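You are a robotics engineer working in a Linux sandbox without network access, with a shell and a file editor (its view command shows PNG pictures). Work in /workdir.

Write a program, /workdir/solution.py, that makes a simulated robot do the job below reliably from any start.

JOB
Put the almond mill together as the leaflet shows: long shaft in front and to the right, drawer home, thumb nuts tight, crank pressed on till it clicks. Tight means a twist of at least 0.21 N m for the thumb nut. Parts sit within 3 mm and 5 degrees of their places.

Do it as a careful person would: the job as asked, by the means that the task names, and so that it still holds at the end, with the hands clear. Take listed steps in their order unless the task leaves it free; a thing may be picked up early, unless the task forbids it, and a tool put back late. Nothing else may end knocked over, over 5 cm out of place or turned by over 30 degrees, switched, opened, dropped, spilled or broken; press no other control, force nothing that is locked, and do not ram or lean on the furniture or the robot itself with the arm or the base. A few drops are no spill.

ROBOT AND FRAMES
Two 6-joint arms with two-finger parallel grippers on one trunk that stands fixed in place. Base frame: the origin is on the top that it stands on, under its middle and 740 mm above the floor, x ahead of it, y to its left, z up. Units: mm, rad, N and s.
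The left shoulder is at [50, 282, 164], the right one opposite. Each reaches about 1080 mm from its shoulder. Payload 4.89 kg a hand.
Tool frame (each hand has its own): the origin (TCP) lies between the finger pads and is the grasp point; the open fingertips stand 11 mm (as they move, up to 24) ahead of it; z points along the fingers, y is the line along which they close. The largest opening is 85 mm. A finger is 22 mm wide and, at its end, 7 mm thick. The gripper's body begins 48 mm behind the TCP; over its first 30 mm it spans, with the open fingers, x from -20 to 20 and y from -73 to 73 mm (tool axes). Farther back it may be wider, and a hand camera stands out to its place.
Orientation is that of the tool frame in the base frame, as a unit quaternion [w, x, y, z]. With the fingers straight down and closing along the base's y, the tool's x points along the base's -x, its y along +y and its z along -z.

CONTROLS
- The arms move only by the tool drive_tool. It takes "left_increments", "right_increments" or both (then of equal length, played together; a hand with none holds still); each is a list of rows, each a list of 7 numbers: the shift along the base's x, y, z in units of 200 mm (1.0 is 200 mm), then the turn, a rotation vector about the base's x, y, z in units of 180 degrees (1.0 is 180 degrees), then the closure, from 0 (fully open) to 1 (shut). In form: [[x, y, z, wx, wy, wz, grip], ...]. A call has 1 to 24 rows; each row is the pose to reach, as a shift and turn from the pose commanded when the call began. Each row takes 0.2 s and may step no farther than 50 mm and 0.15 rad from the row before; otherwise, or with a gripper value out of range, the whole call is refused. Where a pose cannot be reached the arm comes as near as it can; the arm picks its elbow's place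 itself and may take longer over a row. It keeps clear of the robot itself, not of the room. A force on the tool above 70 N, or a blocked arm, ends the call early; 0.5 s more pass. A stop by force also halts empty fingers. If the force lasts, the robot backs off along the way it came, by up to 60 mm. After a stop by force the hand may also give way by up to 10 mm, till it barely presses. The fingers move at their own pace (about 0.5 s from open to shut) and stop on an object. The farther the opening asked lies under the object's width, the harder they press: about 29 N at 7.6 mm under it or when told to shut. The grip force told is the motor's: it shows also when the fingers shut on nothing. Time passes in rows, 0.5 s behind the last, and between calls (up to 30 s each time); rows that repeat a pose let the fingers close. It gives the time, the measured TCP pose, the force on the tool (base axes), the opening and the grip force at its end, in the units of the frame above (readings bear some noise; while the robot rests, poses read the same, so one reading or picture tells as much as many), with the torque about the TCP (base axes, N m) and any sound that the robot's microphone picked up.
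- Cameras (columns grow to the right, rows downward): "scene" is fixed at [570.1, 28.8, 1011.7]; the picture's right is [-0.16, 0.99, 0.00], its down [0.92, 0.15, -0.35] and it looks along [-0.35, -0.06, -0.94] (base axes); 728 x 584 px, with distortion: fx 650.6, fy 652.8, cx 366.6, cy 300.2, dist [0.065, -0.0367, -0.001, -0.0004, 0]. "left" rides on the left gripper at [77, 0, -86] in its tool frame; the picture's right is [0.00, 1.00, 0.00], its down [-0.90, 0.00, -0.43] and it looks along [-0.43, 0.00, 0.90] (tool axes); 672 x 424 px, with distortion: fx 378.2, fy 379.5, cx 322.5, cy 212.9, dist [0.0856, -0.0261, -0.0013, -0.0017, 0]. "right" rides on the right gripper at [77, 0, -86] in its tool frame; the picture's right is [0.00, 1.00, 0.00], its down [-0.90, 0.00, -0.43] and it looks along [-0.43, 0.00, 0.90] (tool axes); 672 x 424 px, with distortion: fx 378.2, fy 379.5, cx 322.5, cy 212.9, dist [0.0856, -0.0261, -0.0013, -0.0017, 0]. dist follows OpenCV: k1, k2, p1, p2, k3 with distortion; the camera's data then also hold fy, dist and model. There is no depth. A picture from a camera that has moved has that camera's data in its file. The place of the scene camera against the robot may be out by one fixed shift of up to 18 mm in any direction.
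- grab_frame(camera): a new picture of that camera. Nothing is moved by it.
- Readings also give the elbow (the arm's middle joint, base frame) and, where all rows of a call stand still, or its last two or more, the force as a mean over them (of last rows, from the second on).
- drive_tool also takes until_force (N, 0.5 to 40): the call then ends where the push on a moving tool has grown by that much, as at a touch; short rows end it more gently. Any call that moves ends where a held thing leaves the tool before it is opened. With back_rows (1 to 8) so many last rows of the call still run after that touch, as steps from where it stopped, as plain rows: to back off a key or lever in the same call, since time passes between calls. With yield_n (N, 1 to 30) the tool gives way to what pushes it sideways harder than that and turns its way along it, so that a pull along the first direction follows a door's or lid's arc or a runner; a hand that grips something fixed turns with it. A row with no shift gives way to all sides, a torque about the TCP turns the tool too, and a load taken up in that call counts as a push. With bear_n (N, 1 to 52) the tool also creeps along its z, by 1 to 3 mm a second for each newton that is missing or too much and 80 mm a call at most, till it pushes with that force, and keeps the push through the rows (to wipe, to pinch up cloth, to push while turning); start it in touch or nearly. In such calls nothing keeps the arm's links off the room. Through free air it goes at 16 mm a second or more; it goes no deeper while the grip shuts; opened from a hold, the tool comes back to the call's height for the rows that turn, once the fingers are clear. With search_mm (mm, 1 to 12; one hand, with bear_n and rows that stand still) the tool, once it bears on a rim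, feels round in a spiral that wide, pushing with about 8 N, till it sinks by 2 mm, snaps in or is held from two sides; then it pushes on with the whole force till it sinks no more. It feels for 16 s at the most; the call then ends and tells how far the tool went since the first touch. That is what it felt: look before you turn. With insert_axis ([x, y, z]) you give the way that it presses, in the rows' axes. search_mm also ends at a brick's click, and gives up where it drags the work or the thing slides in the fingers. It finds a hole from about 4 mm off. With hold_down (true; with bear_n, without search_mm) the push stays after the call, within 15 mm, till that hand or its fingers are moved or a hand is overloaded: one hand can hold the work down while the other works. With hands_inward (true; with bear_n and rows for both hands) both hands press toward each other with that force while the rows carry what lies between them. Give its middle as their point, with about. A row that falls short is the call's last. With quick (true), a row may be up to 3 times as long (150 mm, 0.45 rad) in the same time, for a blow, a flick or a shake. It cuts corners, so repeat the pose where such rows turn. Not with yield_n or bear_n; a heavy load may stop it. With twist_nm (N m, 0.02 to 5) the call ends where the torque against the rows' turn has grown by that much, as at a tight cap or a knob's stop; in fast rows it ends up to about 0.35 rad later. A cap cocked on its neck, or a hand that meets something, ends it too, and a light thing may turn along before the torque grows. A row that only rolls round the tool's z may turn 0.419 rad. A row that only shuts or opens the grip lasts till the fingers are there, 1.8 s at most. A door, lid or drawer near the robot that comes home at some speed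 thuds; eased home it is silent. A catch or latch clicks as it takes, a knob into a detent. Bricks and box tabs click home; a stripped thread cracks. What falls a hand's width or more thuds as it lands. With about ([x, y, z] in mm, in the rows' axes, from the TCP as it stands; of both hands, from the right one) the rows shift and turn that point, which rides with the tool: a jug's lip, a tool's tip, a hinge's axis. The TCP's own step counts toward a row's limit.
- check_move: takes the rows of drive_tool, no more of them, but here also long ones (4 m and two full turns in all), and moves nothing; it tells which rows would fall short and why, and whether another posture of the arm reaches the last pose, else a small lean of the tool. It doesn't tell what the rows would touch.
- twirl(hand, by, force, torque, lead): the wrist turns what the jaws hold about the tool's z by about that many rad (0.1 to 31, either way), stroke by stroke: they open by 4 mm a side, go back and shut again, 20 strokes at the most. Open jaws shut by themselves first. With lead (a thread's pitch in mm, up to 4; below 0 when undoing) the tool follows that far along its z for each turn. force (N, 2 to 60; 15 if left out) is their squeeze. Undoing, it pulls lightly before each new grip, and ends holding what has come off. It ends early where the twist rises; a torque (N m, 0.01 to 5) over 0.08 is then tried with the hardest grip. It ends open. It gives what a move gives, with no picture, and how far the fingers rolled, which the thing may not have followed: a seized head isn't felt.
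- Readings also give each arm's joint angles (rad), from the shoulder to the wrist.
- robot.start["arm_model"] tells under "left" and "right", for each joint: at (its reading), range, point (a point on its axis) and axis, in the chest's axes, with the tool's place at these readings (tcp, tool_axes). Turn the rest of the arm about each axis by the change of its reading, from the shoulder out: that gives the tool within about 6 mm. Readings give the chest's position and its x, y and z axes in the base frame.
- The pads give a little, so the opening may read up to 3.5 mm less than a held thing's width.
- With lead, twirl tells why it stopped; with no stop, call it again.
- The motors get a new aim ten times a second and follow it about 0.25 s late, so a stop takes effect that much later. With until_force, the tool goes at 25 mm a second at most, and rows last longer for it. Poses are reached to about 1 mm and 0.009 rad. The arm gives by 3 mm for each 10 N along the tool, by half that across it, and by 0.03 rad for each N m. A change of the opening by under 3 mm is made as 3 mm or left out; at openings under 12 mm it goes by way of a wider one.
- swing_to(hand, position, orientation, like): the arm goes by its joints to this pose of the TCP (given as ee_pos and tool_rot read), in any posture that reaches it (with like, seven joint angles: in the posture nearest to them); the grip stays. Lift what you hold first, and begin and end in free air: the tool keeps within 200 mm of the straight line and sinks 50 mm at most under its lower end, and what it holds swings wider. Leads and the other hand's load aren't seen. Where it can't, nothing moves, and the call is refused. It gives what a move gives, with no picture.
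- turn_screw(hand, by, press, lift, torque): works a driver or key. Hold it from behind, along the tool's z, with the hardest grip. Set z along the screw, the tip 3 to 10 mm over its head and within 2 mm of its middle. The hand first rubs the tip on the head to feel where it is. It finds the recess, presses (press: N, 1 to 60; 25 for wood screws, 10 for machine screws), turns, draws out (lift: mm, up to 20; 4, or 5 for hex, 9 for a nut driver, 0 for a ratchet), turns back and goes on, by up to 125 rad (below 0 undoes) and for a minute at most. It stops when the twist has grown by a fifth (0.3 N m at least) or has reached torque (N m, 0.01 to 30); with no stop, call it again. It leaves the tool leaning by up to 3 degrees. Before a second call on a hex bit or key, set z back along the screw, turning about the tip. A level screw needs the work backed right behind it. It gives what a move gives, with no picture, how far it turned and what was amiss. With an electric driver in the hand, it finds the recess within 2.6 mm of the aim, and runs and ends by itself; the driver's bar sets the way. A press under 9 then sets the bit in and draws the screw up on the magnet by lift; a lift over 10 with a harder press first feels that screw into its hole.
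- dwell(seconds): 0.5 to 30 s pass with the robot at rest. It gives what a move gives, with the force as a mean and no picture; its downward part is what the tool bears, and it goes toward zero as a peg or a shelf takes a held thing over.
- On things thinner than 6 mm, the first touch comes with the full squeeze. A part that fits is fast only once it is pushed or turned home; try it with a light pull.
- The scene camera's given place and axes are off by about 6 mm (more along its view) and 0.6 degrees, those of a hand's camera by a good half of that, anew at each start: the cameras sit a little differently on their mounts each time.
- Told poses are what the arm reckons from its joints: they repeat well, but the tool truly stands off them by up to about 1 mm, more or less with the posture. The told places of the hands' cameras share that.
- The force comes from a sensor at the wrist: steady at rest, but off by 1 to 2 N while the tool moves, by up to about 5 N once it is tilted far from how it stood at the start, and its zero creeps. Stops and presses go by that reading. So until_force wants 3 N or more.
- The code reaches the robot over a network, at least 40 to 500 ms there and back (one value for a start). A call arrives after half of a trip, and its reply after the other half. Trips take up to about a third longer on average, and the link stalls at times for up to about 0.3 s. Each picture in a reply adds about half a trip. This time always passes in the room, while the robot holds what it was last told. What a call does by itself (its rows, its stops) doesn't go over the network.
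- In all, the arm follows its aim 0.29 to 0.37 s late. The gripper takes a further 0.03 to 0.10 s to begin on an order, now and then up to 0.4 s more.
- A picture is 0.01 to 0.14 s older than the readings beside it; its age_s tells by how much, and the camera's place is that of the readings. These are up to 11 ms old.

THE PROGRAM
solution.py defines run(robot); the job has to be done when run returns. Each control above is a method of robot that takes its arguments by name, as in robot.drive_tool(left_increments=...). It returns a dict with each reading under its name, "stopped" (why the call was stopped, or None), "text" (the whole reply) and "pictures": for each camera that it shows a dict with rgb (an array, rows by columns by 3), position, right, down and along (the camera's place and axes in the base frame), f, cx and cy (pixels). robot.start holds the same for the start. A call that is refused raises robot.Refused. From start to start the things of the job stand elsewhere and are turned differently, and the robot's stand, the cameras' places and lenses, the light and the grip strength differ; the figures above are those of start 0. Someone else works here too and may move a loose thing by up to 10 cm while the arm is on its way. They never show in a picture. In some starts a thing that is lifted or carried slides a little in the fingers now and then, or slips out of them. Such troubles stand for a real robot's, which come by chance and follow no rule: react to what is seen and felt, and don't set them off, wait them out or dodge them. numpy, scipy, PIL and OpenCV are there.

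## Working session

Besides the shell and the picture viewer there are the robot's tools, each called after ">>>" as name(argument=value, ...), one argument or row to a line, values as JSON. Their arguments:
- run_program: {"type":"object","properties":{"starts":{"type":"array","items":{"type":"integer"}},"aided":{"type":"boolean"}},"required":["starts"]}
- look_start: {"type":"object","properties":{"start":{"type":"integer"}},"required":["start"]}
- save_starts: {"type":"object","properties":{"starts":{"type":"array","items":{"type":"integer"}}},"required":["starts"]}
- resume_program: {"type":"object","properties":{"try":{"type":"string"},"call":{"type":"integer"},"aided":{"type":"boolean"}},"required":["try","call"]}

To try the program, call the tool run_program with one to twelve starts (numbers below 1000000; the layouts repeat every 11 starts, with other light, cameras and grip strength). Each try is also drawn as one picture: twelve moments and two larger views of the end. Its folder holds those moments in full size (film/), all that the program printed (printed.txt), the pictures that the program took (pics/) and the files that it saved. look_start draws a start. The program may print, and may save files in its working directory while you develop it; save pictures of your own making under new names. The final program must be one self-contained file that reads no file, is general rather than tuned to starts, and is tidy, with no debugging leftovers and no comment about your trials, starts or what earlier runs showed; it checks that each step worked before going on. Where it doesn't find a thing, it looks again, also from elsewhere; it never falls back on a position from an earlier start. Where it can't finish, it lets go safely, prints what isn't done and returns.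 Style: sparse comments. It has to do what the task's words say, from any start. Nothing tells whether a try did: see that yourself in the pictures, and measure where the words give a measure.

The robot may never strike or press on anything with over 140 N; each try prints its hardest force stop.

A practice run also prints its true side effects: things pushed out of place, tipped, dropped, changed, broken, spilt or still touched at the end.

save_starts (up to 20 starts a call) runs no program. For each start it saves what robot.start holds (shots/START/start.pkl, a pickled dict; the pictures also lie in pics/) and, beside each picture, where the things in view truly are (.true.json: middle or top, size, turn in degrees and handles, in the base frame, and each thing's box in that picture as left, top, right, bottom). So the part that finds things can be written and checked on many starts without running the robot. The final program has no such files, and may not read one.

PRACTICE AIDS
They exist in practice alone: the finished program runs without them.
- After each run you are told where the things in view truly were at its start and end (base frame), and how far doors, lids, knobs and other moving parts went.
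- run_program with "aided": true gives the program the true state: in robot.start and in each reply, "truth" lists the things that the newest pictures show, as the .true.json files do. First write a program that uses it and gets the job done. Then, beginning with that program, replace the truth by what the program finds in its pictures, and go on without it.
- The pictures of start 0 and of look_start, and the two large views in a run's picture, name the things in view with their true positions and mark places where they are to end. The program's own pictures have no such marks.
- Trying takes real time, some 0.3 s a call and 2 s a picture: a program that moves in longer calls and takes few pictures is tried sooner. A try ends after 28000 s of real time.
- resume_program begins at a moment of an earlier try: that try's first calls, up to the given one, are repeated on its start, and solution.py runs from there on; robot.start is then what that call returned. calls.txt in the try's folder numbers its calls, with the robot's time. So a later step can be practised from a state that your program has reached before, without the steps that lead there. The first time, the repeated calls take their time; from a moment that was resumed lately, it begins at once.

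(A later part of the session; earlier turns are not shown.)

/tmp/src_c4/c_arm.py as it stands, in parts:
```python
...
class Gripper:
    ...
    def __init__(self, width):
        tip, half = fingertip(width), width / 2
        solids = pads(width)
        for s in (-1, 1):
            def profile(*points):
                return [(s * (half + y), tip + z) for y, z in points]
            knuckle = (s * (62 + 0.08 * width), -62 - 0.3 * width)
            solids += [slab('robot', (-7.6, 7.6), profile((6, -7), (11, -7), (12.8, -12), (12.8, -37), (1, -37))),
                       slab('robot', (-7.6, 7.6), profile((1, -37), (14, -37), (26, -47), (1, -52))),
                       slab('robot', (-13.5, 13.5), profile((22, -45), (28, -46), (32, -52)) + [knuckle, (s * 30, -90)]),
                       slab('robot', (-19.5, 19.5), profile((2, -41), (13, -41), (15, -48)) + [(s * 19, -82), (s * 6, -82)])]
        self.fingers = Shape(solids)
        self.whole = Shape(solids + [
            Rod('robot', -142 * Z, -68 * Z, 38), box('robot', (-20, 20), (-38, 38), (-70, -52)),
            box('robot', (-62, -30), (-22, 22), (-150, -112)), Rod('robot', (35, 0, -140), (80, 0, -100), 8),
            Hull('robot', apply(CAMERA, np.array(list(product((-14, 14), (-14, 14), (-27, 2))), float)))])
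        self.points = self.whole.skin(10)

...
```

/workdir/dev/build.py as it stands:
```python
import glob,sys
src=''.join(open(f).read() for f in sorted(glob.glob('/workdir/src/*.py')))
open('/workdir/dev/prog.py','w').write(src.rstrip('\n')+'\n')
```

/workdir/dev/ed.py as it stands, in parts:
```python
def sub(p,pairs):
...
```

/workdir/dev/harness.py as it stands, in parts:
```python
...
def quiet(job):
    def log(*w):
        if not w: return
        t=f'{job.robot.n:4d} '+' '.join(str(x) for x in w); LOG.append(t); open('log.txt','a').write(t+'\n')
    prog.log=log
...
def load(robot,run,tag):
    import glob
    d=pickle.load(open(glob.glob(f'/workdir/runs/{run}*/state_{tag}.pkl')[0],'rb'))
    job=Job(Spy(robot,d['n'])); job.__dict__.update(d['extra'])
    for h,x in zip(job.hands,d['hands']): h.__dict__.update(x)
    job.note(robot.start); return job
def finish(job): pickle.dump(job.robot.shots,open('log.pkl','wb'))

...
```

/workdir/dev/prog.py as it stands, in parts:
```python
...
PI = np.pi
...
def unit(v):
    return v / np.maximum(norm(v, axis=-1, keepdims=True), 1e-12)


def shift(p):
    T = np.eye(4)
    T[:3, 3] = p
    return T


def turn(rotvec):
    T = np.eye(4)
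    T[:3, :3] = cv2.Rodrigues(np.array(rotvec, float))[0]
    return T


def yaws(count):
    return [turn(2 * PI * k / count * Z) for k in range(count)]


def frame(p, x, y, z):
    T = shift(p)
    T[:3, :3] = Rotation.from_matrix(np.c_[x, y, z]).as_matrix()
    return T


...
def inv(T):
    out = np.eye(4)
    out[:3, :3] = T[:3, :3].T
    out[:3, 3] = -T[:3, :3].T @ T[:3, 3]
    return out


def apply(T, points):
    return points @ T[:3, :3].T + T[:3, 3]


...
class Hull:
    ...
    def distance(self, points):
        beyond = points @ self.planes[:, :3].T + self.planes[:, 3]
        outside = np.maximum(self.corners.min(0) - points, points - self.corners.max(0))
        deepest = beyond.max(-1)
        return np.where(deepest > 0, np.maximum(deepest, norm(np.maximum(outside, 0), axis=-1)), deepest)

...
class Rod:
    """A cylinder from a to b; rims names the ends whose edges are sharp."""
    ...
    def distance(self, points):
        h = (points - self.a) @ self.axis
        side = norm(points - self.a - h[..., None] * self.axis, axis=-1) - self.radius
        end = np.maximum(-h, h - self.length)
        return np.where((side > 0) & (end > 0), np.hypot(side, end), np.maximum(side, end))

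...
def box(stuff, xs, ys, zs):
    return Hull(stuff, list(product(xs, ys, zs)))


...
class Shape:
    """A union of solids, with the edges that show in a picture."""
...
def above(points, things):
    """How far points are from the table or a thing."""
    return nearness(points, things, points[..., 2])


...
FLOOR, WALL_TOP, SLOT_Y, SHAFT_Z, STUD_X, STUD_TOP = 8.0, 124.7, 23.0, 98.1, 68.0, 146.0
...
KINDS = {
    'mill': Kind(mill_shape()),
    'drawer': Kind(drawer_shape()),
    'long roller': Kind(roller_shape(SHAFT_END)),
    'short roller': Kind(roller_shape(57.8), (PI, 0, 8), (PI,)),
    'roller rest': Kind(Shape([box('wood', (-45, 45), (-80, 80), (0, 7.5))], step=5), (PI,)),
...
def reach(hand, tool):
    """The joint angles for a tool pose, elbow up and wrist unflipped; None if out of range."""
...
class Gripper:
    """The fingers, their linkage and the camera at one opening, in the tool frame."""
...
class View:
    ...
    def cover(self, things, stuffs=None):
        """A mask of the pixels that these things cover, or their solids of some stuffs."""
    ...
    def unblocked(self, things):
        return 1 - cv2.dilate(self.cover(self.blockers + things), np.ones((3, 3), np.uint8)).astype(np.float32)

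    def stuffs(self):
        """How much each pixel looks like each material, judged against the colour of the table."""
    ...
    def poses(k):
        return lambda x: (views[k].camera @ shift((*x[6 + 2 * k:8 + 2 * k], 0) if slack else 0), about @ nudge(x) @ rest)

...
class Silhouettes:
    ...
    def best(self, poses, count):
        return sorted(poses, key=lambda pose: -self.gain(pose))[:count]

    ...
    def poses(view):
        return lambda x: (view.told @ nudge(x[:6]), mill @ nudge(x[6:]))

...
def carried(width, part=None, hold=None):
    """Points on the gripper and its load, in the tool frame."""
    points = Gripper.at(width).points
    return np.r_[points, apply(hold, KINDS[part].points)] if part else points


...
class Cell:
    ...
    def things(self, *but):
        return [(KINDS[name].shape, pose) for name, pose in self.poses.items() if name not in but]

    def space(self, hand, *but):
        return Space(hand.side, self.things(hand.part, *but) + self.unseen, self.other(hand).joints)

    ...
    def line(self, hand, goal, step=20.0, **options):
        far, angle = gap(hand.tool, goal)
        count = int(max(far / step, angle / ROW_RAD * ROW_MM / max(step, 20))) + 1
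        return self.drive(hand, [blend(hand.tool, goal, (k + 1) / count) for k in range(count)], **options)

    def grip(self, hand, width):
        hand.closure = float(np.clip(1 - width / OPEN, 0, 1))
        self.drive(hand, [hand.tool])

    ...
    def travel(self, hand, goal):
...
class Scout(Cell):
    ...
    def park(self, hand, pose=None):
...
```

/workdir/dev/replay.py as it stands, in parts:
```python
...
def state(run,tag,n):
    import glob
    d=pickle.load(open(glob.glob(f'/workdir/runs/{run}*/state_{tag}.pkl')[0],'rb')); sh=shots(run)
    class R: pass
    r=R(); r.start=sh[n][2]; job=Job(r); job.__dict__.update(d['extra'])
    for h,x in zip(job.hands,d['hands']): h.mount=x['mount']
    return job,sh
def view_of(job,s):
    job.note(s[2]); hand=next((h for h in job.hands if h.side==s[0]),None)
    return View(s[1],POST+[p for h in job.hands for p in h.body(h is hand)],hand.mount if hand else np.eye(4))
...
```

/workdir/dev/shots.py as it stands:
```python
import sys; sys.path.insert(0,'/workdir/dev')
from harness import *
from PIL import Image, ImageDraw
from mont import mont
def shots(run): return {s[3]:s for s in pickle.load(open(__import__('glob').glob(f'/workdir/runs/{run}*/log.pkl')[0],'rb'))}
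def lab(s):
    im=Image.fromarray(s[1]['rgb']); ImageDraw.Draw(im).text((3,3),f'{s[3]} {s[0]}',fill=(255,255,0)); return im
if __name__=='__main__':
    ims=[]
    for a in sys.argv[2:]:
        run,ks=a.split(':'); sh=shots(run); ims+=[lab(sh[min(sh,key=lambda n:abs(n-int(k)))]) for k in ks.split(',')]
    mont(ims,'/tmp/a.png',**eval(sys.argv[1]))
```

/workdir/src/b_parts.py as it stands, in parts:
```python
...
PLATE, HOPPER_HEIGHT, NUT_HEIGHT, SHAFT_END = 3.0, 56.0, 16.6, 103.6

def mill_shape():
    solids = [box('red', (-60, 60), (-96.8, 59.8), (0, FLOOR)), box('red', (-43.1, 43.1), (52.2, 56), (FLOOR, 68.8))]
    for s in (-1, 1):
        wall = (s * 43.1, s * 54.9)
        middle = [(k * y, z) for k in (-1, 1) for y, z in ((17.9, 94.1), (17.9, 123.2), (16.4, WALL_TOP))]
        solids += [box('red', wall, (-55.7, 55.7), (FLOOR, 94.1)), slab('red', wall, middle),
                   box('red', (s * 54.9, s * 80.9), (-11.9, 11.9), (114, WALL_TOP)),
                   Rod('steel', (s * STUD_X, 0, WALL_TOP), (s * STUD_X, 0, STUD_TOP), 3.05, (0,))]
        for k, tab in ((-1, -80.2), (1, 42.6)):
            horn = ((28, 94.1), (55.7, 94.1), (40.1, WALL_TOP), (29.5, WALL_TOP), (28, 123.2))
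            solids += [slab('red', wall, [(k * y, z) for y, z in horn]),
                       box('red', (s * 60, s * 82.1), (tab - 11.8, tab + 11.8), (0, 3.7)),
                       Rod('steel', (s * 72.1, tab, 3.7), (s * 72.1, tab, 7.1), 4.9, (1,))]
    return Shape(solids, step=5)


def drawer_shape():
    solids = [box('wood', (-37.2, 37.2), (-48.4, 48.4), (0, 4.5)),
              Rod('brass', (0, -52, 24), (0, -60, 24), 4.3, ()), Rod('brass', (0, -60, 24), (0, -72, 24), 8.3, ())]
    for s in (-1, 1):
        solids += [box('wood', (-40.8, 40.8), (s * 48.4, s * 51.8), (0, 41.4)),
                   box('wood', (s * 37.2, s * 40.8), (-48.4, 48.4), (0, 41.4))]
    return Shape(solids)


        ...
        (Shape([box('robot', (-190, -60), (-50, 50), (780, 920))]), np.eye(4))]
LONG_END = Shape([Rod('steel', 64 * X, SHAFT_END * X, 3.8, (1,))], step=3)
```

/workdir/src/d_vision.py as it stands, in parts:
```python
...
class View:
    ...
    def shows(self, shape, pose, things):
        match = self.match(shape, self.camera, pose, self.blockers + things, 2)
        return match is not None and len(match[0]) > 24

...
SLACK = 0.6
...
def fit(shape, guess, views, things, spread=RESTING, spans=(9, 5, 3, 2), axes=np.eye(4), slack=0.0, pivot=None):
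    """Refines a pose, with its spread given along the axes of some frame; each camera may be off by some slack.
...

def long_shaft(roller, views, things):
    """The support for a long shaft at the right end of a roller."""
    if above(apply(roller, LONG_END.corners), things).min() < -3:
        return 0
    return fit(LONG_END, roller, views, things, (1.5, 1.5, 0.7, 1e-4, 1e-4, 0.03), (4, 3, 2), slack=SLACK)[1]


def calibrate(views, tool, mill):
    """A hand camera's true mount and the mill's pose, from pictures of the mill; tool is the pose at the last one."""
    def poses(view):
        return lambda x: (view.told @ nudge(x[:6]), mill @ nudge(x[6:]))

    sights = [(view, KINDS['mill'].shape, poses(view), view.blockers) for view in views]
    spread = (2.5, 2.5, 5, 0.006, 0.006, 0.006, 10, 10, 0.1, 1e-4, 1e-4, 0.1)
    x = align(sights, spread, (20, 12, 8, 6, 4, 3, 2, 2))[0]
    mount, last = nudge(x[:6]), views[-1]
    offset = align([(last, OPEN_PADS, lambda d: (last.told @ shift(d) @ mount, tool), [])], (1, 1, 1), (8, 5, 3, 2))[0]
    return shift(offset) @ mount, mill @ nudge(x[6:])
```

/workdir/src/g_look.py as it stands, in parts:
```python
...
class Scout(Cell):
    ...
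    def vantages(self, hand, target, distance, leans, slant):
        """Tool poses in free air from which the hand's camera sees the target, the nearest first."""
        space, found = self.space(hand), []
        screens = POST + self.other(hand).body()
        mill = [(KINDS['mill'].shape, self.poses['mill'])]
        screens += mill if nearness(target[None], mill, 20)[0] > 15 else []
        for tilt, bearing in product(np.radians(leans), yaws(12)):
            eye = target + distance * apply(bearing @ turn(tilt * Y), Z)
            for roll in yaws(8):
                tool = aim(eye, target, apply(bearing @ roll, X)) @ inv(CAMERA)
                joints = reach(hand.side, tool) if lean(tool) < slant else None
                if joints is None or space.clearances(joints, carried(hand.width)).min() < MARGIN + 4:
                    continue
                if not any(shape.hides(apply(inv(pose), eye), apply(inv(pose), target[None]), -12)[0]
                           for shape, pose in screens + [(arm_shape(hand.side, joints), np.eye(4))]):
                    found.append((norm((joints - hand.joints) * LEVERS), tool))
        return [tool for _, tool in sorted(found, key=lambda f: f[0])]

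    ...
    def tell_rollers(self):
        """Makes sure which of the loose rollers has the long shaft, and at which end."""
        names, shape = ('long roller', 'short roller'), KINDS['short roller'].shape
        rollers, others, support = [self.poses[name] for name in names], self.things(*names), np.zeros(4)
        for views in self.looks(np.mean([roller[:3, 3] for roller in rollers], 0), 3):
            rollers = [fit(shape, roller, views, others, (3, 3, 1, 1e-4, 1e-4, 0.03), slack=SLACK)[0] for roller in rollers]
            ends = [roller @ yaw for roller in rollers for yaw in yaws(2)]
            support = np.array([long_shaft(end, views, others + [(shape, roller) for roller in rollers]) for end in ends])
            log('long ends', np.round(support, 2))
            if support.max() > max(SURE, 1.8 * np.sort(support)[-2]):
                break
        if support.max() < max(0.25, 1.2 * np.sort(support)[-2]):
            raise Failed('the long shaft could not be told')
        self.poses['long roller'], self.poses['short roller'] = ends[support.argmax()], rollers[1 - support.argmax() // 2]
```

```bash
cd /workdir && grep -n "state survey" runs/033_start35/log.txt; cat > solution.py <<'EOF'
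import sys; sys.path.insert(0,'/workdir/dev')
from harness import *
def run(robot):
    job=load(robot,'033_start35','survey'); quiet(job); M=job.poses['mill']
    h=job.hands[1]; job.park(job.hands[0]); job.grip(h,0)
    stud=min((apply(M,np.array([s*STUD_X,0,STUD_TOP])) for s in(-1,1)),key=lambda p:p[1])
    skin=apply(M,KINDS['mill'].shape.skin(2)); G=Gripper.at(0).whole
    for bearing in (180,225,270,135,90,45,315,0):
        b=np.radians(bearing); down=np.array([np.cos(b),np.sin(b),0]); best=None
        for yaw in yaws(12):
            z=yaw[:3,0]; R=np.eye(4); R[:3,:3]=np.c_[-Z,np.cross(z,-Z),z]@np.c_[down,np.cross(Z,down),Z].T
            ends=[shift(stud)@R@shift(-(down*115+zz*Z)) for zz in(-55,-200)]+[shift(stud)@R@shift(-(down*30+zz*Z)) for zz in(-55,-200)]
            if any(reach('right',T) is None for T in ends): continue
            room=job.space(h,'mill').room(ends,carried(0))
            score=min(room,10)+5*abs(z@M[:3,1])-3*(z@M[:3,0]*np.sign((stud-M[:3,3])@M[:3,0])<-.3)
            if room>3 and (best is None or score>best[0]): best=score,R
        if best is None: print(bearing,'no reach'); continue
        R=best[1]; out=[]
        try: job.travel(h,shift(stud)@R@shift(-(down*115-55*Z)))
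        except Failed as e: print(bearing,e); continue
        for zz in (-55,-70,-80,-90,-105,-120,-140,-160,-190):
            at=lambda r:shift(stud)@R@shift(-(down*r+zz*Z))
            r0=next((r for r in range(115,10,-1) if G.distance(apply(inv(at(r)),skin)).min()<1),40)
            r0=max(r0,42 if zz<-100 else 0)
            job.line(h,shift(max(0,(at(r0+25)-h.tool)[2,3])*Z)@h.tool,10)
            if job.line(h,at(r0+25),6,until_force=5): out.append(f'{zz}:way'); job.line(h,shift(15*Z)@h.tool); continue
            st=job.line(h,at(r0-12),2,until_force=4)
            P=apply(inv(h.tool),skin); d=G.distance(P); r=apply(inv(h.tool),stud)@down
            out.append(f'{zz}:{r:.0f}/{r0}'+('' if st else '-'))
            job.line(h,at(r0+25),10)
        job.line(h,at(115),10)
        print(bearing,R[:3,2].round(1),' '.join(out))
    finish(job)
EOF
```

```text
14:  27 == state survey call 27 t 77.0
```

>>> resume_program(
  try="033_start35",
  call=27,
)

```text
start 35: the program ran to its end; ended at 766 s after 268 calls; force stops 0; side effects: none; picture: runs/042_start35/film.png
truly, at the start (base frame, mm): flour drawer middle [34.0, 133.0, 21.0], turned -97.0 degrees; short shaft roller middle [322.0, -226.0, 30.0], turned 6.0 degrees; long shaft roller middle [241.0, -257.0, 30.0], turned 21.0 degrees; mill hopper middle [288.0, 217.0, 28.0], turned -125.0 degrees; hopper lid middle [128.0, 292.0, 17.0], turned 161.0 degrees; thumb nut middle [173.0, -90.0, 9.0], turned -73.0 degrees; thumb nut middle [3.0, -131.0, 9.0], turned -32.0 degrees; mill crank middle [60.0, -288.0, 9.0], turned -28.0 degrees; leaflet middle [502.0, 28.0, 133.0], turned -85.0 degrees; roller rest middle [281.0, -230.0, 7.0], turned -85.0 degrees
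truly, at the end (base frame, mm): flour drawer middle [34.0, 133.0, 21.0], turned -97.0 degrees; short shaft roller middle [322.0, -226.0, 30.0], turned 6.0 degrees; long shaft roller middle [241.0, -257.0, 30.0], turned 21.0 degrees; mill hopper middle [288.0, 217.0, 28.0], turned -125.0 degrees; hopper lid middle [128.0, 292.0, 17.0], turned 161.0 degrees; thumb nut middle [3.0, -131.0, 9.0], turned -32.0 degrees; mill crank middle [60.0, -288.0, 9.0], turned -28.0 degrees; roller rest middle [281.0, -230.0, 7.0], turned -85.0 degrees; leaflet middle [502.0, 28.0, 133.0], turned -85.0 degrees
180 [-1.  0.  0.] -55:32/21 -70:32/39 -80:32/41 -90:52/41 -105:52/42 -120:52/63 -140:52/63- -160:36/42 -190:37/42
225 [-1.  0.  0.] -55:28/32 -70:28/39 -80:27/39- -90:27/39- -105:37/42 -120:36/42 -140:37/42 -160:36/42 -190:37/42
270 [-1.  0.  0.] -55:57/59 -70:58/57 -80:45/46 -90:38/40 -105:37/42 -120:36/42 -140:36/42 -160:36/42 -190:37/42
135 [-1.  0.  0.] -55:24/32 -70:28/39- -80:27/39- -90:27/39- -105:35/42 -120:36/42 -140:37/42 -160:37/42 -190:37/42
90 [-1.  0.  0.] -55:57/59 -70:58/57 -80:44/46 -90:37/40 -105:37/42 -120:36/42 -140:37/42 -160:37/42 -190:36/42
45 [-1.  0.  0.] -55:24/32 -70:26/39- -80:27/39- -90:27/39- -105:36/42 -120:37/42 -140:37/42 -160:38/42 -190:37/42
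315 [-1.  0.  0.] -55:24/32 -70:28/39- -80:27/39- -90:27/39- -105:36/42 -120:37/42 -140:37/42 -160:37/42 -190:40/42
0 no reach
```

```bash
cd /workdir && cat > solution.py <<'EOF'
import sys; sys.path.insert(0,'/workdir/dev')
from harness import *
def run(robot):
    job=load(robot,'033_start35','survey'); quiet(job); M=job.poses['mill']
    h=job.hands[1]; job.park(job.hands[0]); job.grip(h,0)
    stud=min((apply(M,np.array([s*STUD_X,0,STUD_TOP])) for s in(-1,1)),key=lambda p:p[1])
    inward=unit((M[:3,3]-stud)*(1,1,0))
    skin=apply(M,KINDS['mill'].shape.skin(2)); G=Gripper.at(0).whole
    for sign,xs,ys in ((1,(48,58,68,80,92,100,108),(0,14,22,30,-22)),(-1,(-48,-54,-60),(0,14,22))):
        R=frame(0*X,sign*inward,np.cross(-Z,sign*inward),-Z)
        at=lambda x,y,z:shift(stud)@R@shift(-np.array([x,y,z],float))
        try: job.travel(h,at(xs[0],0,-20))
        except Failed as e: print(sign,e); continue
        for y in ys:
            out=[]
            for x in xs:
                z0=next((z for z in range(-40,-125,-1) if G.distance(apply(inv(at(x,y,z)),skin)).min()<.7),-125)
                job.line(h,at(x,y,-50),10,until_force=6)
                st=job.line(h,at(x,y,-125),3,until_force=4)
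                out.append(f'{x}:{apply(inv(h.tool),stud)[2]:.0f}/{z0}'+('' if st else '-'))
                job.line(h,at(x,y,-50),15)
            print('y',y,' '.join(out))
        job.line(h,shift(60*Z)@h.tool,15)
    finish(job)
EOF
```

```text
(no output)
```

>>> resume_program(
  try="033_start35",
  call=27,
)

```text
start 35: the program ran to its end; ended at 504 s after 144 calls; force stops 6, the hardest at 70 N; side effects: none; picture: runs/043_start35/film.png
truly, at the start (base frame, mm): flour drawer middle [34.0, 133.0, 21.0], turned -97.0 degrees; short shaft roller middle [322.0, -226.0, 30.0], turned 6.0 degrees; long shaft roller middle [241.0, -257.0, 30.0], turned 21.0 degrees; mill hopper middle [288.0, 217.0, 28.0], turned -125.0 degrees; hopper lid middle [128.0, 292.0, 17.0], turned 161.0 degrees; thumb nut middle [173.0, -90.0, 9.0], turned -73.0 degrees; thumb nut middle [3.0, -131.0, 9.0], turned -32.0 degrees; mill crank middle [60.0, -288.0, 9.0], turned -28.0 degrees; leaflet middle [502.0, 28.0, 133.0], turned -85.0 degrees; roller rest middle [281.0, -230.0, 7.0], turned -85.0 degrees
truly, at the end (base frame, mm): flour drawer middle [34.0, 133.0, 21.0], turned -97.0 degrees; short shaft roller middle [322.0, -226.0, 30.0], turned 6.0 degrees; long shaft roller middle [240.0, -257.0, 30.0], turned 20.0 degrees; mill hopper middle [288.0, 217.0, 28.0], turned -125.0 degrees; hopper lid middle [128.0, 292.0, 17.0], turned 161.0 degrees; thumb nut middle [173.0, -90.0, 9.0], turned -73.0 degrees; thumb nut middle [3.0, -131.0, 9.0], turned -32.0 degrees; mill crank middle [60.0, -288.0, 9.0], turned -28.0 degrees; roller rest middle [281.0, -230.0, 7.0], turned -85.0 degrees; leaflet middle [502.0, 28.0, 133.0], turned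 -85.0 degrees; round nozzle middle [175.0, -524.0, 22.0], turned -90.0 degrees
y 0 48:-110/-89 58:-105/-102 68:-91/-86 80:-85/-81 92:-96/-78 100:-110/-94 108:-121/-112
y 14 48:-109/-89 58:-105/-102 68:-91/-86 80:-86/-81 92:-95/-78 100:-108/-94 108:-121/-112
y 22 48:-110/-89 58:-105/-102 68:-103/-100 80:-103/-100 92:-103/-100 100:-109/-100 108:-122/-112
y 30 48:-105/-107 58:-105/-102 68:-103/-100 80:-121/-107 92:-121/-125 100:-122/-125 108:-121/-125
y -22 48:-109/-89 58:-104/-102 68:-103/-100 80:-103/-100 92:-103/-100 100:-109/-100 108:-87/-112
y 0 -48:-84/-89 -54:-84/-112 -60:-104/-112
y 14 -48:-84/-89 -54:-84/-112 -60:-104/-112
y 22 -48:-104/-89 -54:-104/-112 -60:-103/-112
```

```bash
cd /workdir && cp dev/solution_safe.py solution.py; cut -c1-200 runs/043_start35/log.txt; cat runs/043_start35/calls.txt | sed -n 28,40p
```

```text
  43   [43] drive_tool stopped: stopped in row 19 (right hand): the force on the tool passed its limit at 70 N (the readings are from after the stop); the commanded pose is now the measured one
  43   [43] extra {'stops so far': '1, the hardest at 70 N'}
  44   [44] extra {'stops so far': '1, the hardest at 70 N'}
  45   [45] extra {'stops so far': '1, the hardest at 70 N'}
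  46   [46] drive_tool stopped: stopped in row 23 (right hand): the force on the tool passed its limit at 70 N (the readings are from after the stop); the commanded pose is now the measured one
  46   [46] extra {'stops so far': '2, the hardest at 70 N'}
  47   [47] extra {'stops so far': '2, the hardest at 70 N'}
  48   [48] extra {'stops so far': '2, the hardest at 70 N'}
  49   [49] extra {'stops so far': '2, the hardest at 70 N'}
  50   [50] extra {'stops so far': '2, the hardest at 70 N'}
  51   [51] extra {'stops so far': '2, the hardest at 70 N'}
  52   [52] extra {'stops so far': '2, the hardest at 70 N'}
  53   [53] extra {'stops so far': '2, the hardest at 70 N'}
  54   [54] extra {'stops so far': '2, the hardest at 70 N'}
  55   [55] extra {'stops so far': '2, the hardest at 70 N'}
  56   [56] extra {'stops so far': '2, the hardest at 70 N'}
  57   [57] extra {'stops so far': '2, the hardest at 70 N'}
  58   [58] extra {'stops so far': '2, the hardest at 70 N'}
  59   [59] extra {'stops so far': '2, the hardest at 70 N'}
  60   [60] extra {'stops so far': '2, the hardest at 70 N'}
  61   [61] extra {'stops so far': '2, the hardest at 70 N'}
  62   [62] extra {'stops so far': '2, the hardest at 70 N'}
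  63   [63] extra {'stops so far': '2, the hardest at 70 N'}
  64   [64] drive_tool stopped: stopped in row 18 (right hand): the force on the tool passed its limit at 70 N (the readings are from after the stop); the commanded pose is now the measured one
  64   [64] extra {'stops so far': '3, the hardest at 70 N'}
  65   [65] extra {'stops so far': '3, the hardest at 70 N'}
  66   [66] extra {'stops so far': '3, the hardest at 70 N'}
  67   [67] drive_tool stopped: stopped in row 23 (right hand): the force on the tool passed its limit at 70 N (the readings are from after the stop); the commanded pose is now the measured one
  67   [67] extra {'stops so far': '4, the hardest at 70 N'}
  68   [68] extra {'stops so far': '4, the hardest at 70 N'}
  69   [69] extra {'stops so far': '4, the hardest at 70 N'}
  70   [70] extra {'stops so far': '4, the hardest at 70 N'}
  71   [71] extra {'stops so far': '4, the hardest at 70 N'}
  72   [72] extra {'stops so far': '4, the hardest at 70 N'}
  73   [73] extra {'stops so far': '4, the hardest at 70 N'}
  74   [74] extra {'stops so far': '4, the hardest at 70 N'}
  75   [75] extra {'stops so far': '4, the hardest at 70 N'}
  76   [76] extra {'stops so far': '4, the hardest at 70 N'}
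  77   [77] extra {'stops so far': '4, the hardest at 70 N'}
  78   [78] extra {'stops so far': '4, the hardest at 70 N'}
  79   [79] extra {'stops so far': '4, the hardest at 70 N'}
  80   [80] extra {'stops so far': '4, the hardest at 70 N'}
  81   [81] extra {'stops so far': '4, the hardest at 70 N'}
  82   [82] extra {'stops so far': '4, the hardest at 70 N'}
  83   [83] extra {'stops so far': '4, the hardest at 70 N'}
  84   [84] extra {'stops so far': '4, the hardest at 70 N'}
  85   [85] extra {'stops so far': '4, the hardest at 70 N'}
  86   [86] extra {'stops so far': '4, the hardest at 70 N'}
  87   [87] extra {'stops so far': '4, the hardest at 70 N'}
  88   [88] extra {'stops so far': '4, the hardest at 70 N'}
  89   [89] drive_tool stopped: stopped in row 23 (right hand): the force on the tool passed its limit at 70 N (the readings are from after the stop); the commanded pose is now the measured one
  89   [89] extra {'stops so far': '5, the hardest at 70 N'}
  90   [90] extra {'stops so far': '5, the hardest at 70 N'}
  91   [91] extra {'stops so far': '5, the hardest at 70 N'}
  92   [92] extra {'stops so far': '5, the hardest at 70 N'}
  93   [93] extra {'stops so far': '5, the hardest at 70 N'}
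  94   [94] extra {'stops so far': '5, the hardest at 70 N'}
  95   [95] extra {'stops so far': '5, the hardest at 70 N'}
  96   [96] extra {'stops so far': '5, the hardest at 70 N'}
  97   [97] extra {'stops so far': '5, the hardest at 70 N'}
  98   [98] extra {'stops so far': '5, the hardest at 70 N'}
  99   [99] extra {'stops so far': '5, the hardest at 70 N'}
 100   [100] extra {'stops so far': '5, the hardest at 70 N'}
 101   [101] extra {'stops so far': '5, the hardest at 70 N'}
 102   [102] extra {'stops so far': '5, the hardest at 70 N'}
 103   [103] extra {'stops so far': '5, the hardest at 70 N'}
 104   [104] extra {'stops so far': '5, the hardest at 70 N'}
 105   [105] extra {'stops so far': '5, the hardest at 70 N'}
 106   [106] extra {'stops so far': '5, the hardest at 70 N'}
 107   [107] extra {'stops so far': '5, the hardest at 70 N'}
 108   [108] extra {'stops so far': '5, the hardest at 70 N'}
 109   [109] extra {'stops so far': '5, the hardest at 70 N'}
 110   [110] extra {'stops so far': '5, the hardest at 70 N'}
 111   [111] extra {'stops so far': '5, the hardest at 70 N'}
 112   [112] extra {'stops so far': '5, the hardest at 70 N'}
 113   [113] extra {'stops so far': '5, the hardest at 70 N'}
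 114   [114] extra {'stops so far': '5, the hardest at 70 N'}
 115   [115] extra {'stops so far': '5, the hardest at 70 N'}
 116   [116] extra {'stops so far': '5, the hardest at 70 N'}
 117   [117] extra {'stops so far': '5, the hardest at 70 N'}
 118   [118] extra {'stops so far': '5, the hardest at 70 N'}
 119   [119] extra {'stops so far': '5, the hardest at 70 N'}
 120   [120] extra {'stops so far': '5, the hardest at 70 N'}
 121   [121] extra {'stops so far': '5, the hardest at 70 N'}
 122   [122] extra {'stops so far': '5, the hardest at 70 N'}
 123   [123] extra {'stops so far': '5, the hardest at 70 N'}
 124   [124] extra {'stops so far': '5, the hardest at 70 N'}
 125   [125] extra {'stops so far': '5, the hardest at 70 N'}
 126   [126] extra {'stops so far': '5, the hardest at 70 N'}
 127   [127] extra {'stops so far': '5, the hardest at 70 N'}
 128   [128] extra {'stops so far': '5, the hardest at 70 N'}
 129   [129] extra {'stops so far': '5, the hardest at 70 N'}
 130   [130] extra {'stops so far': '5, the hardest at 70 N'}
 131   [131] extra {'stops so far': '5, the hardest at 70 N'}
 132   [132] extra {'stops so far': '5, the hardest at 70 N'}
 133   [133] extra {'stops so far': '5, the hardest at 70 N'}
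 134   [134] extra {'stops so far': '5, the hardest at 70 N'}
 135   [135] extra {'stops so far': '5, the hardest at 70 N'}
 136   [136] drive_tool stopped: stopped in row 23 (right hand): the force on the tool passed its limit at 70 N (the readings are from after the stop); the commanded pose is now the measured one
 136   [136] extra {'stops so far': '6, the hardest at 70 N'}
 137   [137] extra {'stops so far': '6, the hardest at 70 N'}
 138   [138] extra {'stops so far': '6, the hardest at 70 N'}
 139   [139] extra {'stops so far': '6, the hardest at 70 N'}
 140   [140] extra {'stops so far': '6, the hardest at 70 N'}
 141   [141] extra {'stops so far': '6, the hardest at 70 N'}
 142   [142] extra {'stops so far': '6, the hardest at 70 N'}
 143   [143] extra {'stops so far': '6, the hardest at 70 N'}
 144   [144] extra {'stops so far': '6, the hardest at 70 N'}
 145   [145] extra {'stops so far': '6, the hardest at 70 N'}
 146   [146] extra {'stops so far': '6, the hardest at 70 N'}
 147   [147] extra {'stops so far': '6, the hardest at 70 N'}
 148   [148] extra {'stops so far': '6, the hardest at 70 N'}
 149   [149] extra {'stops so far': '6, the hardest at 70 N'}
 150   [150] extra {'stops so far': '6, the hardest at 70 N'}
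 151   [151] extra {'stops so far': '6, the hardest at 70 N'}
 152   [152] extra {'stops so far': '6, the hardest at 70 N'}
 153   [153] extra {'stops so far': '6, the hardest at 70 N'}
 154   [154] extra {'stops so far': '6, the hardest at 70 N'}
 155   [155] extra {'stops so far': '6, the hardest at 70 N'}
 156   [156] extra {'stops so far': '6, the hardest at 70 N'}
 157   [157] extra {'stops so far': '6, the hardest at 70 N'}
 158   [158] extra {'stops so far': '6, the hardest at 70 N'}
 159   [159] extra {'stops so far': '6, the hardest at 70 N'}
 160   [160] extra {'stops so far': '6, the hardest at 70 N'}
 161   [161] extra {'stops so far': '6, the hardest at 70 N'}
 162   [162] extra {'stops so far': '6, the hardest at 70 N'}
 163   [163] extra {'stops so far': '6, the hardest at 70 N'}
 164   [164] extra {'stops so far': '6, the hardest at 70 N'}
 165   [165] extra {'stops so far': '6, the hardest at 70 N'}
 166   [166] extra {'stops so far': '6, the hardest at 70 N'}
 167   [167] extra {'stops so far': '6, the hardest at 70 N'}
 168   [168] extra {'stops so far': '6, the hardest at 70 N'}
 169   [169] extra {'stops so far': '6, the hardest at 70 N'}
 170   [170] extra {'stops so far': '6, the hardest at 70 N'}
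 171   [171] extra {'stops so far': '6, the hardest at 70 N'}
28 79.5 s drive_tool
29 84.8 s drive_tool
30 87.4 s drive_tool
31 93.0 s drive_tool
32 94.8 s drive_tool
33 96.7 s drive_tool
34 101.8 s drive_tool
35 103.7 s drive_tool
36 105.5 s drive_tool
37 109.7 s drive_tool
38 111.3 s drive_tool
39 113.3 s drive_tool
40 117.1 s drive_tool
```

```bash
cd /workdir && cat > /tmp/e.py <<'EOF'
import sys; sys.path.insert(0,'dev')
from ed import sub
sub('c_arm.py',[("box('robot', (-62, -30), (-22, 22), (-150, -112))","box('robot', (-54, -30), (-19, 19), (-150, -82))"),
("product((-14, 14), (-14, 14), (-27, 2))","product((-15, 15), (-15, 15), (-27, 3))")])
sub('b_parts.py',[
("""    solids = [box('wood', (-37.2, 37.2), (-48.4, 48.4), (0, 4.5)),
              Rod('brass', (0, -52, 24), (0, -60, 24), 4.3, ()), Rod('brass', (0, -60, 24), (0, -72, 24), 8.3, ())]
""","""    solids = [box('wood', (-37.2, 37.2), (-48.4, 48.4), (0, 4.5)), *KNOB.solids]
"""),
("\n\ndef mill_shape():","""KNOB = Shape([Rod('brass', (0, -52, 24), (0, -60, 24), 4.3, ()), Rod('brass', (0, -60, 24), (0, -72, 24), 8.3, ())], step=2)
LONG_END = Shape([Rod('steel', 64 * X, SHAFT_END * X, 3.8, (1,))], step=3)


def mill_shape():"""),
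("LONG_END = Shape([Rod('steel', 64 * X, SHAFT_END * X, 3.8, (1,))], step=3)\n\n","\n") if False else ("np.eye(4))]\nLONG_END = Shape([Rod('steel', 64 * X, SHAFT_END * X, 3.8, (1,))], step=3)\n","np.eye(4))]\n"),
])
sub('d_vision.py',[(("def long_shaft(","def calibrate("),'''def sticks_out(end, pose, views, things):
    """The support for a shaft or a knob at one end of a part."""
    if above(apply(pose, end.corners), things).min() < -3:
        return 0
    return fit(end, pose, views, things, (1.5, 1.5, 0.7, 1e-4, 1e-4, 0.03), (4, 3, 2), slack=SLACK)[1]


''')])
EOF
python3 /tmp/e.py && sed -n 1,12p src/b_parts.py; sed -n '/^def sticks_out/,/^def calibrate/p' src/d_vision.py; sed -i 's/long_shaft(end, views/sticks_out(LONG_END, end, views/' src/g_look.py; python3 dev/build.py; cat > /tmp/t.py <<'EOF'
import sys; sys.path.insert(0,'/workdir/dev')
from replay import *
for st in range(34,45):
    run=f'033_start{st}'; sh=shots(run); job,_=state(run,'survey',min(sh)); D=job.poses['drawer']; shape=KINDS['drawer'].shape
    if st==44: D=D@turn(PI*Z)
    n=pickle.load(open(f'/workdir/runs/{run}/state_survey.pkl','rb'))['n']; out=[]
    for k in sh:
        if k>n or sh[k][0]=='scene': continue
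        v=view_of(job,sh[k]); th=job.things('drawer')
        if not v.shows(shape,D,th): continue
        P=fit(shape,D,[v],th,(3,3,1,1e-4,1e-4,.03),slack=SLACK)[0]
        out.append('%.2f/%.2f'%tuple(sticks_out(KNOB,P@y,[v],th+[(shape,P@y)]) for y in yaws(2)))
    print(st,*out,flush=True)
EOF
OMP_NUM_THREADS=1 timeout 500 python3 /tmp/t.py
```

```text
# ---------------------------------------------------------------- the things

FLOOR, WALL_TOP, SLOT_Y, SHAFT_Z, STUD_X, STUD_TOP = 8.0, 124.7, 23.0, 98.1, 68.0, 146.0
PLATE, HOPPER_HEIGHT, NUT_HEIGHT, SHAFT_END = 3.0, 56.0, 16.6, 103.6
KNOB = Shape([Rod('brass', (0, -52, 24), (0, -60, 24), 4.3, ()), Rod('brass', (0, -60, 24), (0, -72, 24), 8.3, ())], step=2)
LONG_END = Shape([Rod('steel', 64 * X, SHAFT_END * X, 3.8, (1,))], step=3)


def mill_shape():
    solids = [box('red', (-60, 60), (-96.8, 59.8), (0, FLOOR)), box('red', (-43.1, 43.1), (52.2, 56), (FLOOR, 68.8))]
    for s in (-1, 1):
        wall = (s * 43.1, s * 54.9)
def sticks_out(end, pose, views, things):
    """The support for a shaft or a knob at one end of a part."""
    if above(apply(pose, end.corners), things).min() < -3:
        return 0
    return fit(end, pose, views, things, (1.5, 1.5, 0.7, 1e-4, 1e-4, 0.03), (4, 3, 2), slack=SLACK)[1]


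def calibrate(views, tool, mill):Traceback (most recent call last):
  File "/tmp/t.py", line 12, in <module>
    out.append('%.2f/%.2f'%tuple(sticks_out(KNOB,P@y,[v],th+[(shape,P@y)]) for y in yaws(2)))
                           ~~~~~^^^^^^^^^^^^^^^^^^^^^^^^^^^^^^^^^^^^^^^^^^^^^^^^^^^^^^^^^^^^
  File "/tmp/t.py", line 12, in <genexpr>
    out.append('%.2f/%.2f'%tuple(sticks_out(KNOB,P@y,[v],th+[(shape,P@y)]) for y in yaws(2)))
                                 ~~~~~~~~~~^^^^^^^^^^^^^^^^^^^^^^^^^^^^^^^
  File "/workdir/dev/prog.py", line 847, in sticks_out
    return fit(end, pose, views, things, (1.5, 1.5, 0.7, 1e-4, 1e-4, 0.03), (4, 3, 2), slack=SLACK)[1]
           ~~~^^^^^^^^^^^^^^^^^^^^^^^^^^^^^^^^^^^^^^^^^^^^^^^^^^^^^^^^^^^^^^^^^^^^^^^^^^^^^^^^^^^^^
  File "/workdir/dev/prog.py", line 697, in fit
    x, counts = align(sights, np.r_[spread, [slack] * (2 * len(views) if slack else 0)], spans)
                ~~~~~^^^^^^^^^^^^^^^^^^^^^^^^^^^^^^^^^^^^^^^^^^^^^^^^^^^^^^^^^^^^^^^^^^^^^^^^^^
  File "/workdir/dev/prog.py", line 651, in align
    found = [view.match(shape, *poses(x), others, span) for view, shape, poses, others in sights]
             ~~~~~~~~~~^^^^^^^^^^^^^^^^^^^^^^^^^^^^^^^^
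  File "/workdir/dev/prog.py", line 620, in match
    points, along = shape.outline(eye)
                    ~~~~~~~~~~~~~^^^^^
  File "/workdir/dev/prog.py", line 191, in outline
    points, along = joined(e for s in self.solids for e in s.edges(self.step))
    ^^^^^^^^^^^^^
ValueError: not enough values to unpack (expected 2, got 0)
```

```bash
cd /workdir && sed -n 60,238p src/a_geometry.py
```

```text
    out = np.eye(4)
    out[:3, :3] = T[:3, :3].T
    out[:3, 3] = -T[:3, :3].T @ T[:3, 3]
    return out


def apply(T, points):
    return points @ T[:3, :3].T + T[:3, 3]


def rotvec(T):
    return Rotation.from_matrix(T[:3, :3]).as_rotvec()


def gap(A, B):
    """Distance and angle between two poses."""
    return norm(A[:3, 3] - B[:3, 3]), norm(rotvec(inv(A) @ B))


def blend(A, B, share):
    return shift(share * (B[:3, 3] - A[:3, 3])) @ A @ turn(share * rotvec(inv(A) @ B))


def aim(eye, target, up):
    """A camera's pose."""
    along = unit(np.subtract(target, eye))
    right = unit(np.cross(along, up))
    return frame(eye, right, np.cross(along, right), along)


def across(t):
    a = unit(np.cross(t, np.eye(3)[np.argmin(np.abs(t), axis=-1)]))
    return a, np.cross(t, a)


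def ring(axis, count):
    u, v = across(np.array(axis, float))
    a = np.arange(count)[:, None] * 2 * PI / count
    return np.cos(a) * u + np.sin(a) * v, np.cos(a) * v - np.sin(a) * u


class Hull:
    """A convex solid."""

    def __init__(self, stuff, corners):
        self.stuff, self.corners = stuff, np.array(corners, float)
        planes = ConvexHull(self.corners).equations
        self.planes = planes[np.unique(planes.round(5) + 0.0, axis=0, return_index=True)[1]]

    def distance(self, points):
        beyond = points @ self.planes[:, :3].T + self.planes[:, 3]
        outside = np.maximum(self.corners.min(0) - points, points - self.corners.max(0))
        deepest = beyond.max(-1)
        return np.where(deepest > 0, np.maximum(deepest, norm(np.maximum(outside, 0), axis=-1)), deepest)

    def edges(self, step):
        on = np.abs(self.corners @ self.planes[:, :3].T + self.planes[:, 3]) < 1e-4
        for i, j in combinations(range(len(self.corners)), 2):
            d = self.corners[j] - self.corners[i]
            n = int(norm(d) / step + 0.4)
            if n and (on[i] & on[j]).sum() > 1:
                yield self.corners[i] + np.outer((np.arange(n) + 0.5) / n, d), np.tile(unit(d), (n, 1))


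class Rod:
    """A cylinder from a to b; rims names the ends whose edges are sharp."""

    def __init__(self, stuff, a, b, radius, rims=(0, 1)):
        self.stuff, self.radius, self.rims = stuff, radius, rims
        self.a, self.b = np.array(a, float), np.array(b, float)
        self.axis, self.length = unit(self.b - self.a), norm(self.b - self.a)
        out = ring(self.axis, 24)[0]
        ends = [[*self.axis, -self.axis @ self.b], [*-self.axis, self.axis @ self.a]]
        self.planes = np.r_[np.c_[out, -out @ self.a - 0.992 * radius], ends]
        self.corners = np.r_[self.a + radius * out[::2], self.b + radius * out[::2]]

    def distance(self, points):
        h = (points - self.a) @ self.axis
        side = norm(points - self.a - h[..., None] * self.axis, axis=-1) - self.radius
        end = np.maximum(-h, h - self.length)
        return np.where((side > 0) & (end > 0), np.hypot(side, end), np.maximum(side, end))

    def edges(self, step):
        out, along = ring(self.axis, max(12, int(2 * PI * self.radius / step)))
        for k in self.rims:
            yield (self.a, self.b)[k] + self.radius * out, along

    def flanks(self, eye, step):
        w = eye - self.a
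        w = w - (w @ self.axis) * self.axis
        c, w = min(self.radius / max(norm(w), 1e-6), 1), unit(w)
        n = max(2, int(1.5 * self.length / step))
        spine = self.a + np.outer((np.arange(n) + 1) / (n + 1), self.b - self.a)
        for k in (-1, 1):
            out = c * w + k * np.sqrt(1 - c * c) * np.cross(self.axis, w)
            yield spine + self.radius * out, np.tile(self.axis, (n, 1))


def box(stuff, xs, ys, zs):
    return Hull(stuff, list(product(xs, ys, zs)))


def slab(stuff, xs, profile):
    return Hull(stuff, [(x, y, z) for x in xs for y, z in profile])


def joined(pairs):
    return [np.concatenate(column) for column in zip(*pairs)]


class Shape:
    """A union of solids, with the edges that show in a picture."""

    def __init__(self, solids, holes=(), step=4.0):
        self.solids, self.holes, self.step = solids, holes, step
        self.corners = np.concatenate([s.corners for s in solids])
        self.low, self.high = self.corners.min(0), self.corners.max(0)
        self.middle, self.radius = (self.low + self.high) / 2, norm(self.high - self.low) / 2
        self.centres = np.array([s.corners.mean(0) for s in solids])
        self.radii = np.array([norm(s.corners - c, axis=1).max() for s, c in zip(solids, self.centres)])
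        self.sharp = None

    def distance(self, points):
        return np.min([s.distance(points) for s in self.solids], axis=0)

    def skin(self, step):
        """Points spread over the corners and edges."""
        return np.concatenate([self.corners] + [p for s in self.solids for p, _ in s.edges(step)])

    def outline(self, eye):
        if self.sharp is None:
            points, along = joined(e for s in self.solids for e in s.edges(self.step))
            u, v = across(along)
            a = (np.arange(24)[:, None, None] + 0.37) * PI / 12
            solid = (self.distance(points + 0.4 * (np.cos(a) * u + np.sin(a) * v)) < 0).sum(0)
            keep = (np.abs(solid - 12) > 1) & (solid < 22)
            self.sharp = [(points[keep], along[keep])]
            for centre, axis, radius in self.holes:
                out, along = ring(axis, 14)
                self.sharp.append((centre + radius * out, along))
        flanks = [f for s in self.solids if isinstance(s, Rod) for f in s.flanks(eye, self.step)]
        return joined(self.sharp + flanks)

    def hides(self, eye, points, slack=0.25):
        """Which of the points a solid hides from the eye; a positive slack shrinks the solids."""
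        hidden = np.zeros(len(points), bool)
        if not len(points):
            return hidden
        sight = unit(points.mean(0) - eye)
        cone = np.arccos(np.clip((unit(points - eye) @ sight).min(), -1, 1))
        away = self.centres - eye
        size = np.arcsin(np.minimum((self.radii + 3) / norm(away, axis=1), 1))
        for k in np.flatnonzero((np.arccos(np.clip(unit(away) @ sight, -1, 1)) < cone + size) | (size > 1.5)):
            planes = self.solids[k].planes
            ahead = (points - eye) @ planes[:, :3].T
            t = -(planes[:, :3] @ eye + planes[:, 3] + slack) / np.where(ahead == 0, 1e-9, ahead)
            hidden |= np.maximum(np.where(ahead < 0, t, 0).max(1), 0) < np.minimum(np.where(ahead >= 0, t, 1).min(1), 1)
        return hidden

    def lowest(self, pose):
        return apply(pose, self.corners)[:, 2].min()

    def plan(self, pose, count):
        """Points seen from above: on each kind of stuff, and on the table just around the shape."""
        corners = apply(pose, self.corners)[:, :2]
        xy = np.random.default_rng(0).uniform(corners.min(0) - 12, corners.max(0) + 12, (4000, 2))
        tops = []
        for s in self.solids:
            planes = s.planes @ inv(pose)
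            room = -(xy @ planes[:, :2].T + planes[:, 3]) / np.where(np.abs(planes[:, 2]) < 1e-6, 1e-6, planes[:, 2])
            rising = planes[:, 2] > -1e-6
            top = room[:, rising].min(1)
            tops.append(np.where(top > room[:, ~rising].max(1), top, -np.inf))
        top, stuff = np.max(tops, 0), np.array([s.stuff for s in self.solids])[np.argmax(tops, 0)]
        on = np.isfinite(top)
        away = cKDTree(xy[on]).query(xy)[0]
        faces = {s.stuff: np.c_[xy, top - 2][on & (stuff == s.stuff)][:count] for s in self.solids}
        return faces, np.c_[xy, 0 * away][(away > 7) & (away < 14)][:count]
```

```bash
cd /workdir && sed -i "s/Rod('brass', (0, -60, 24), (0, -72, 24), 8.3, ())\], step=2)/Rod('brass', (0, -60, 24), (0, -72, 24), 8.3, (1,))], step=3)/" src/b_parts.py && python3 dev/build.py; cat > /tmp/t.py <<'EOF'
import sys; sys.path.insert(0,'/workdir/dev')
from replay import *
for st in range(34,45):
    run=f'033_start{st}'; sh=shots(run); job,_=state(run,'survey',min(sh)); D=job.poses['drawer']; shape=KINDS['drawer'].shape
    if st==44: D=D@turn(PI*Z)
    n=pickle.load(open(f'/workdir/runs/{run}/state_survey.pkl','rb'))['n']; out=[]
    for k in sh:
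        if k>n or sh[k][0]=='scene': continue
        v=view_of(job,sh[k]); th=job.things('drawer')
        if not v.shows(shape,D,th): continue
        P=fit(shape,D,[v],th,(3,3,1,1e-4,1e-4,.03),slack=SLACK)[0]
        def col(p):
            m=v.cover([(KNOB,p)])*v.unblocked([]); return (v.stuffs()['brass']*m).sum()/(m.sum()+20)
        out.append('%2.0f/%2.0f'%tuple(100*sticks_out(KNOB,P@y,[v],th+[(shape,P@y)]) for y in yaws(2))+'(%2.0f/%2.0f)'%tuple(100*col(P@y) for y in yaws(2)))
    print(st,*out,flush=True)
EOF
OMP_NUM_THREADS=1 timeout 500 python3 /tmp/t.py
```

```text
34  0/ 0(28/ 0)  0/ 0(36/ 0)  0/ 0(37/ 0)  0/ 0( 0/ 0)  0/ 0( 0/ 0)  0/ 0(32/ 0)  0/ 0( 0/ 0)  0/ 0( 0/ 0)  0/ 0(39/ 0)
35  0/ 0(27/ 0)  0/ 0(27/ 0)  0/ 0( 0/ 0)  0/ 0( 0/ 0)  0/ 0( 0/ 0)  0/ 0( 0/ 0)  0/ 0(24/ 0)  0/ 0( 7/ 0)  0/ 0(11/ 0)
36  0/ 0(58/ 0)  0/ 0(57/ 0)  0/ 0( 0/ 0)  0/ 0(42/ 0)  0/ 0( 0/ 0)  0/ 0( 0/ 0)  0/ 0( 0/ 0)  0/ 0( 0/ 0)  0/ 0(12/ 0)
37  0/ 0(34/ 0)  0/ 0(45/ 0)  0/ 0(17/ 0)  0/ 0( 0/ 0)  0/ 0( 0/ 0)  0/ 0(45/ 0)  0/ 0(60/ 0)  0/ 0( 0/ 0)  0/ 0(53/ 0)  0/ 0(70/ 0)
38  0/ 0(44/ 0)  0/ 0( 0/ 1)  0/ 0(45/ 0)  0/ 0(11/ 0)  0/ 0(34/ 1)  0/ 0(84/ 0)  0/ 0(48/ 2)  0/ 0(31/ 1)  0/ 0(17/ 0)  0/ 0(89/ 0)
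39  0/ 0(24/ 0)  0/ 0(26/ 0)  0/ 0( 0/ 0)  0/ 0( 0/ 0)  0/ 0( 0/ 0)  0/ 0( 0/ 0)  0/ 0(39/ 0)  0/ 0( 0/ 0)  0/ 0( 0/ 0)  0/ 0( 0/ 0)
40  0/ 0(29/ 0)  0/ 0(44/ 0)  0/ 0(20/ 0)  0/ 0( 0/ 0)  0/ 0( 0/ 0)  0/ 0(42/ 0)  0/ 0(51/ 0)  0/ 0(64/ 0)  0/ 0(27/ 0)
41  0/ 0(36/ 0)  0/ 0(44/ 0)  0/ 0(41/ 0)  0/ 0(61/ 0)  0/ 0( 0/ 0)  0/ 0(46/ 0)  0/ 0(48/ 0)  0/ 0( 0/ 0)  0/ 0( 0/ 0)  0/ 0(41/ 0)
42  0/ 0(25/ 0)  0/ 0(25/ 0)  0/ 0( 0/ 0)  0/ 0( 0/ 0)  0/ 0( 0/ 0)  0/ 0( 0/ 0)  0/ 0(21/ 0)  0/ 0(20/ 0)  0/ 0(23/ 0)
43  0/ 0(28/ 0)  0/ 0(41/ 0)  0/ 0(16/ 0)  0/ 0( 0/ 0)  0/ 0( 0/ 0)  0/ 0(41/ 0)  0/ 0(46/ 0)  0/ 0( 0/ 0)  0/ 0(38/ 0)  0/ 0( 0/ 0)
44  0/ 0(28/ 1)  0/ 0(46/ 1)  0/ 0( 0/ 0)  0/ 0( 0/ 0)  0/ 0( 0/ 0)  0/ 0(55/ 0)  0/ 0(54/ 0)  0/ 0(43/ 0)  0/ 0( 0/ 0)  0/ 0(45/ 0)
```

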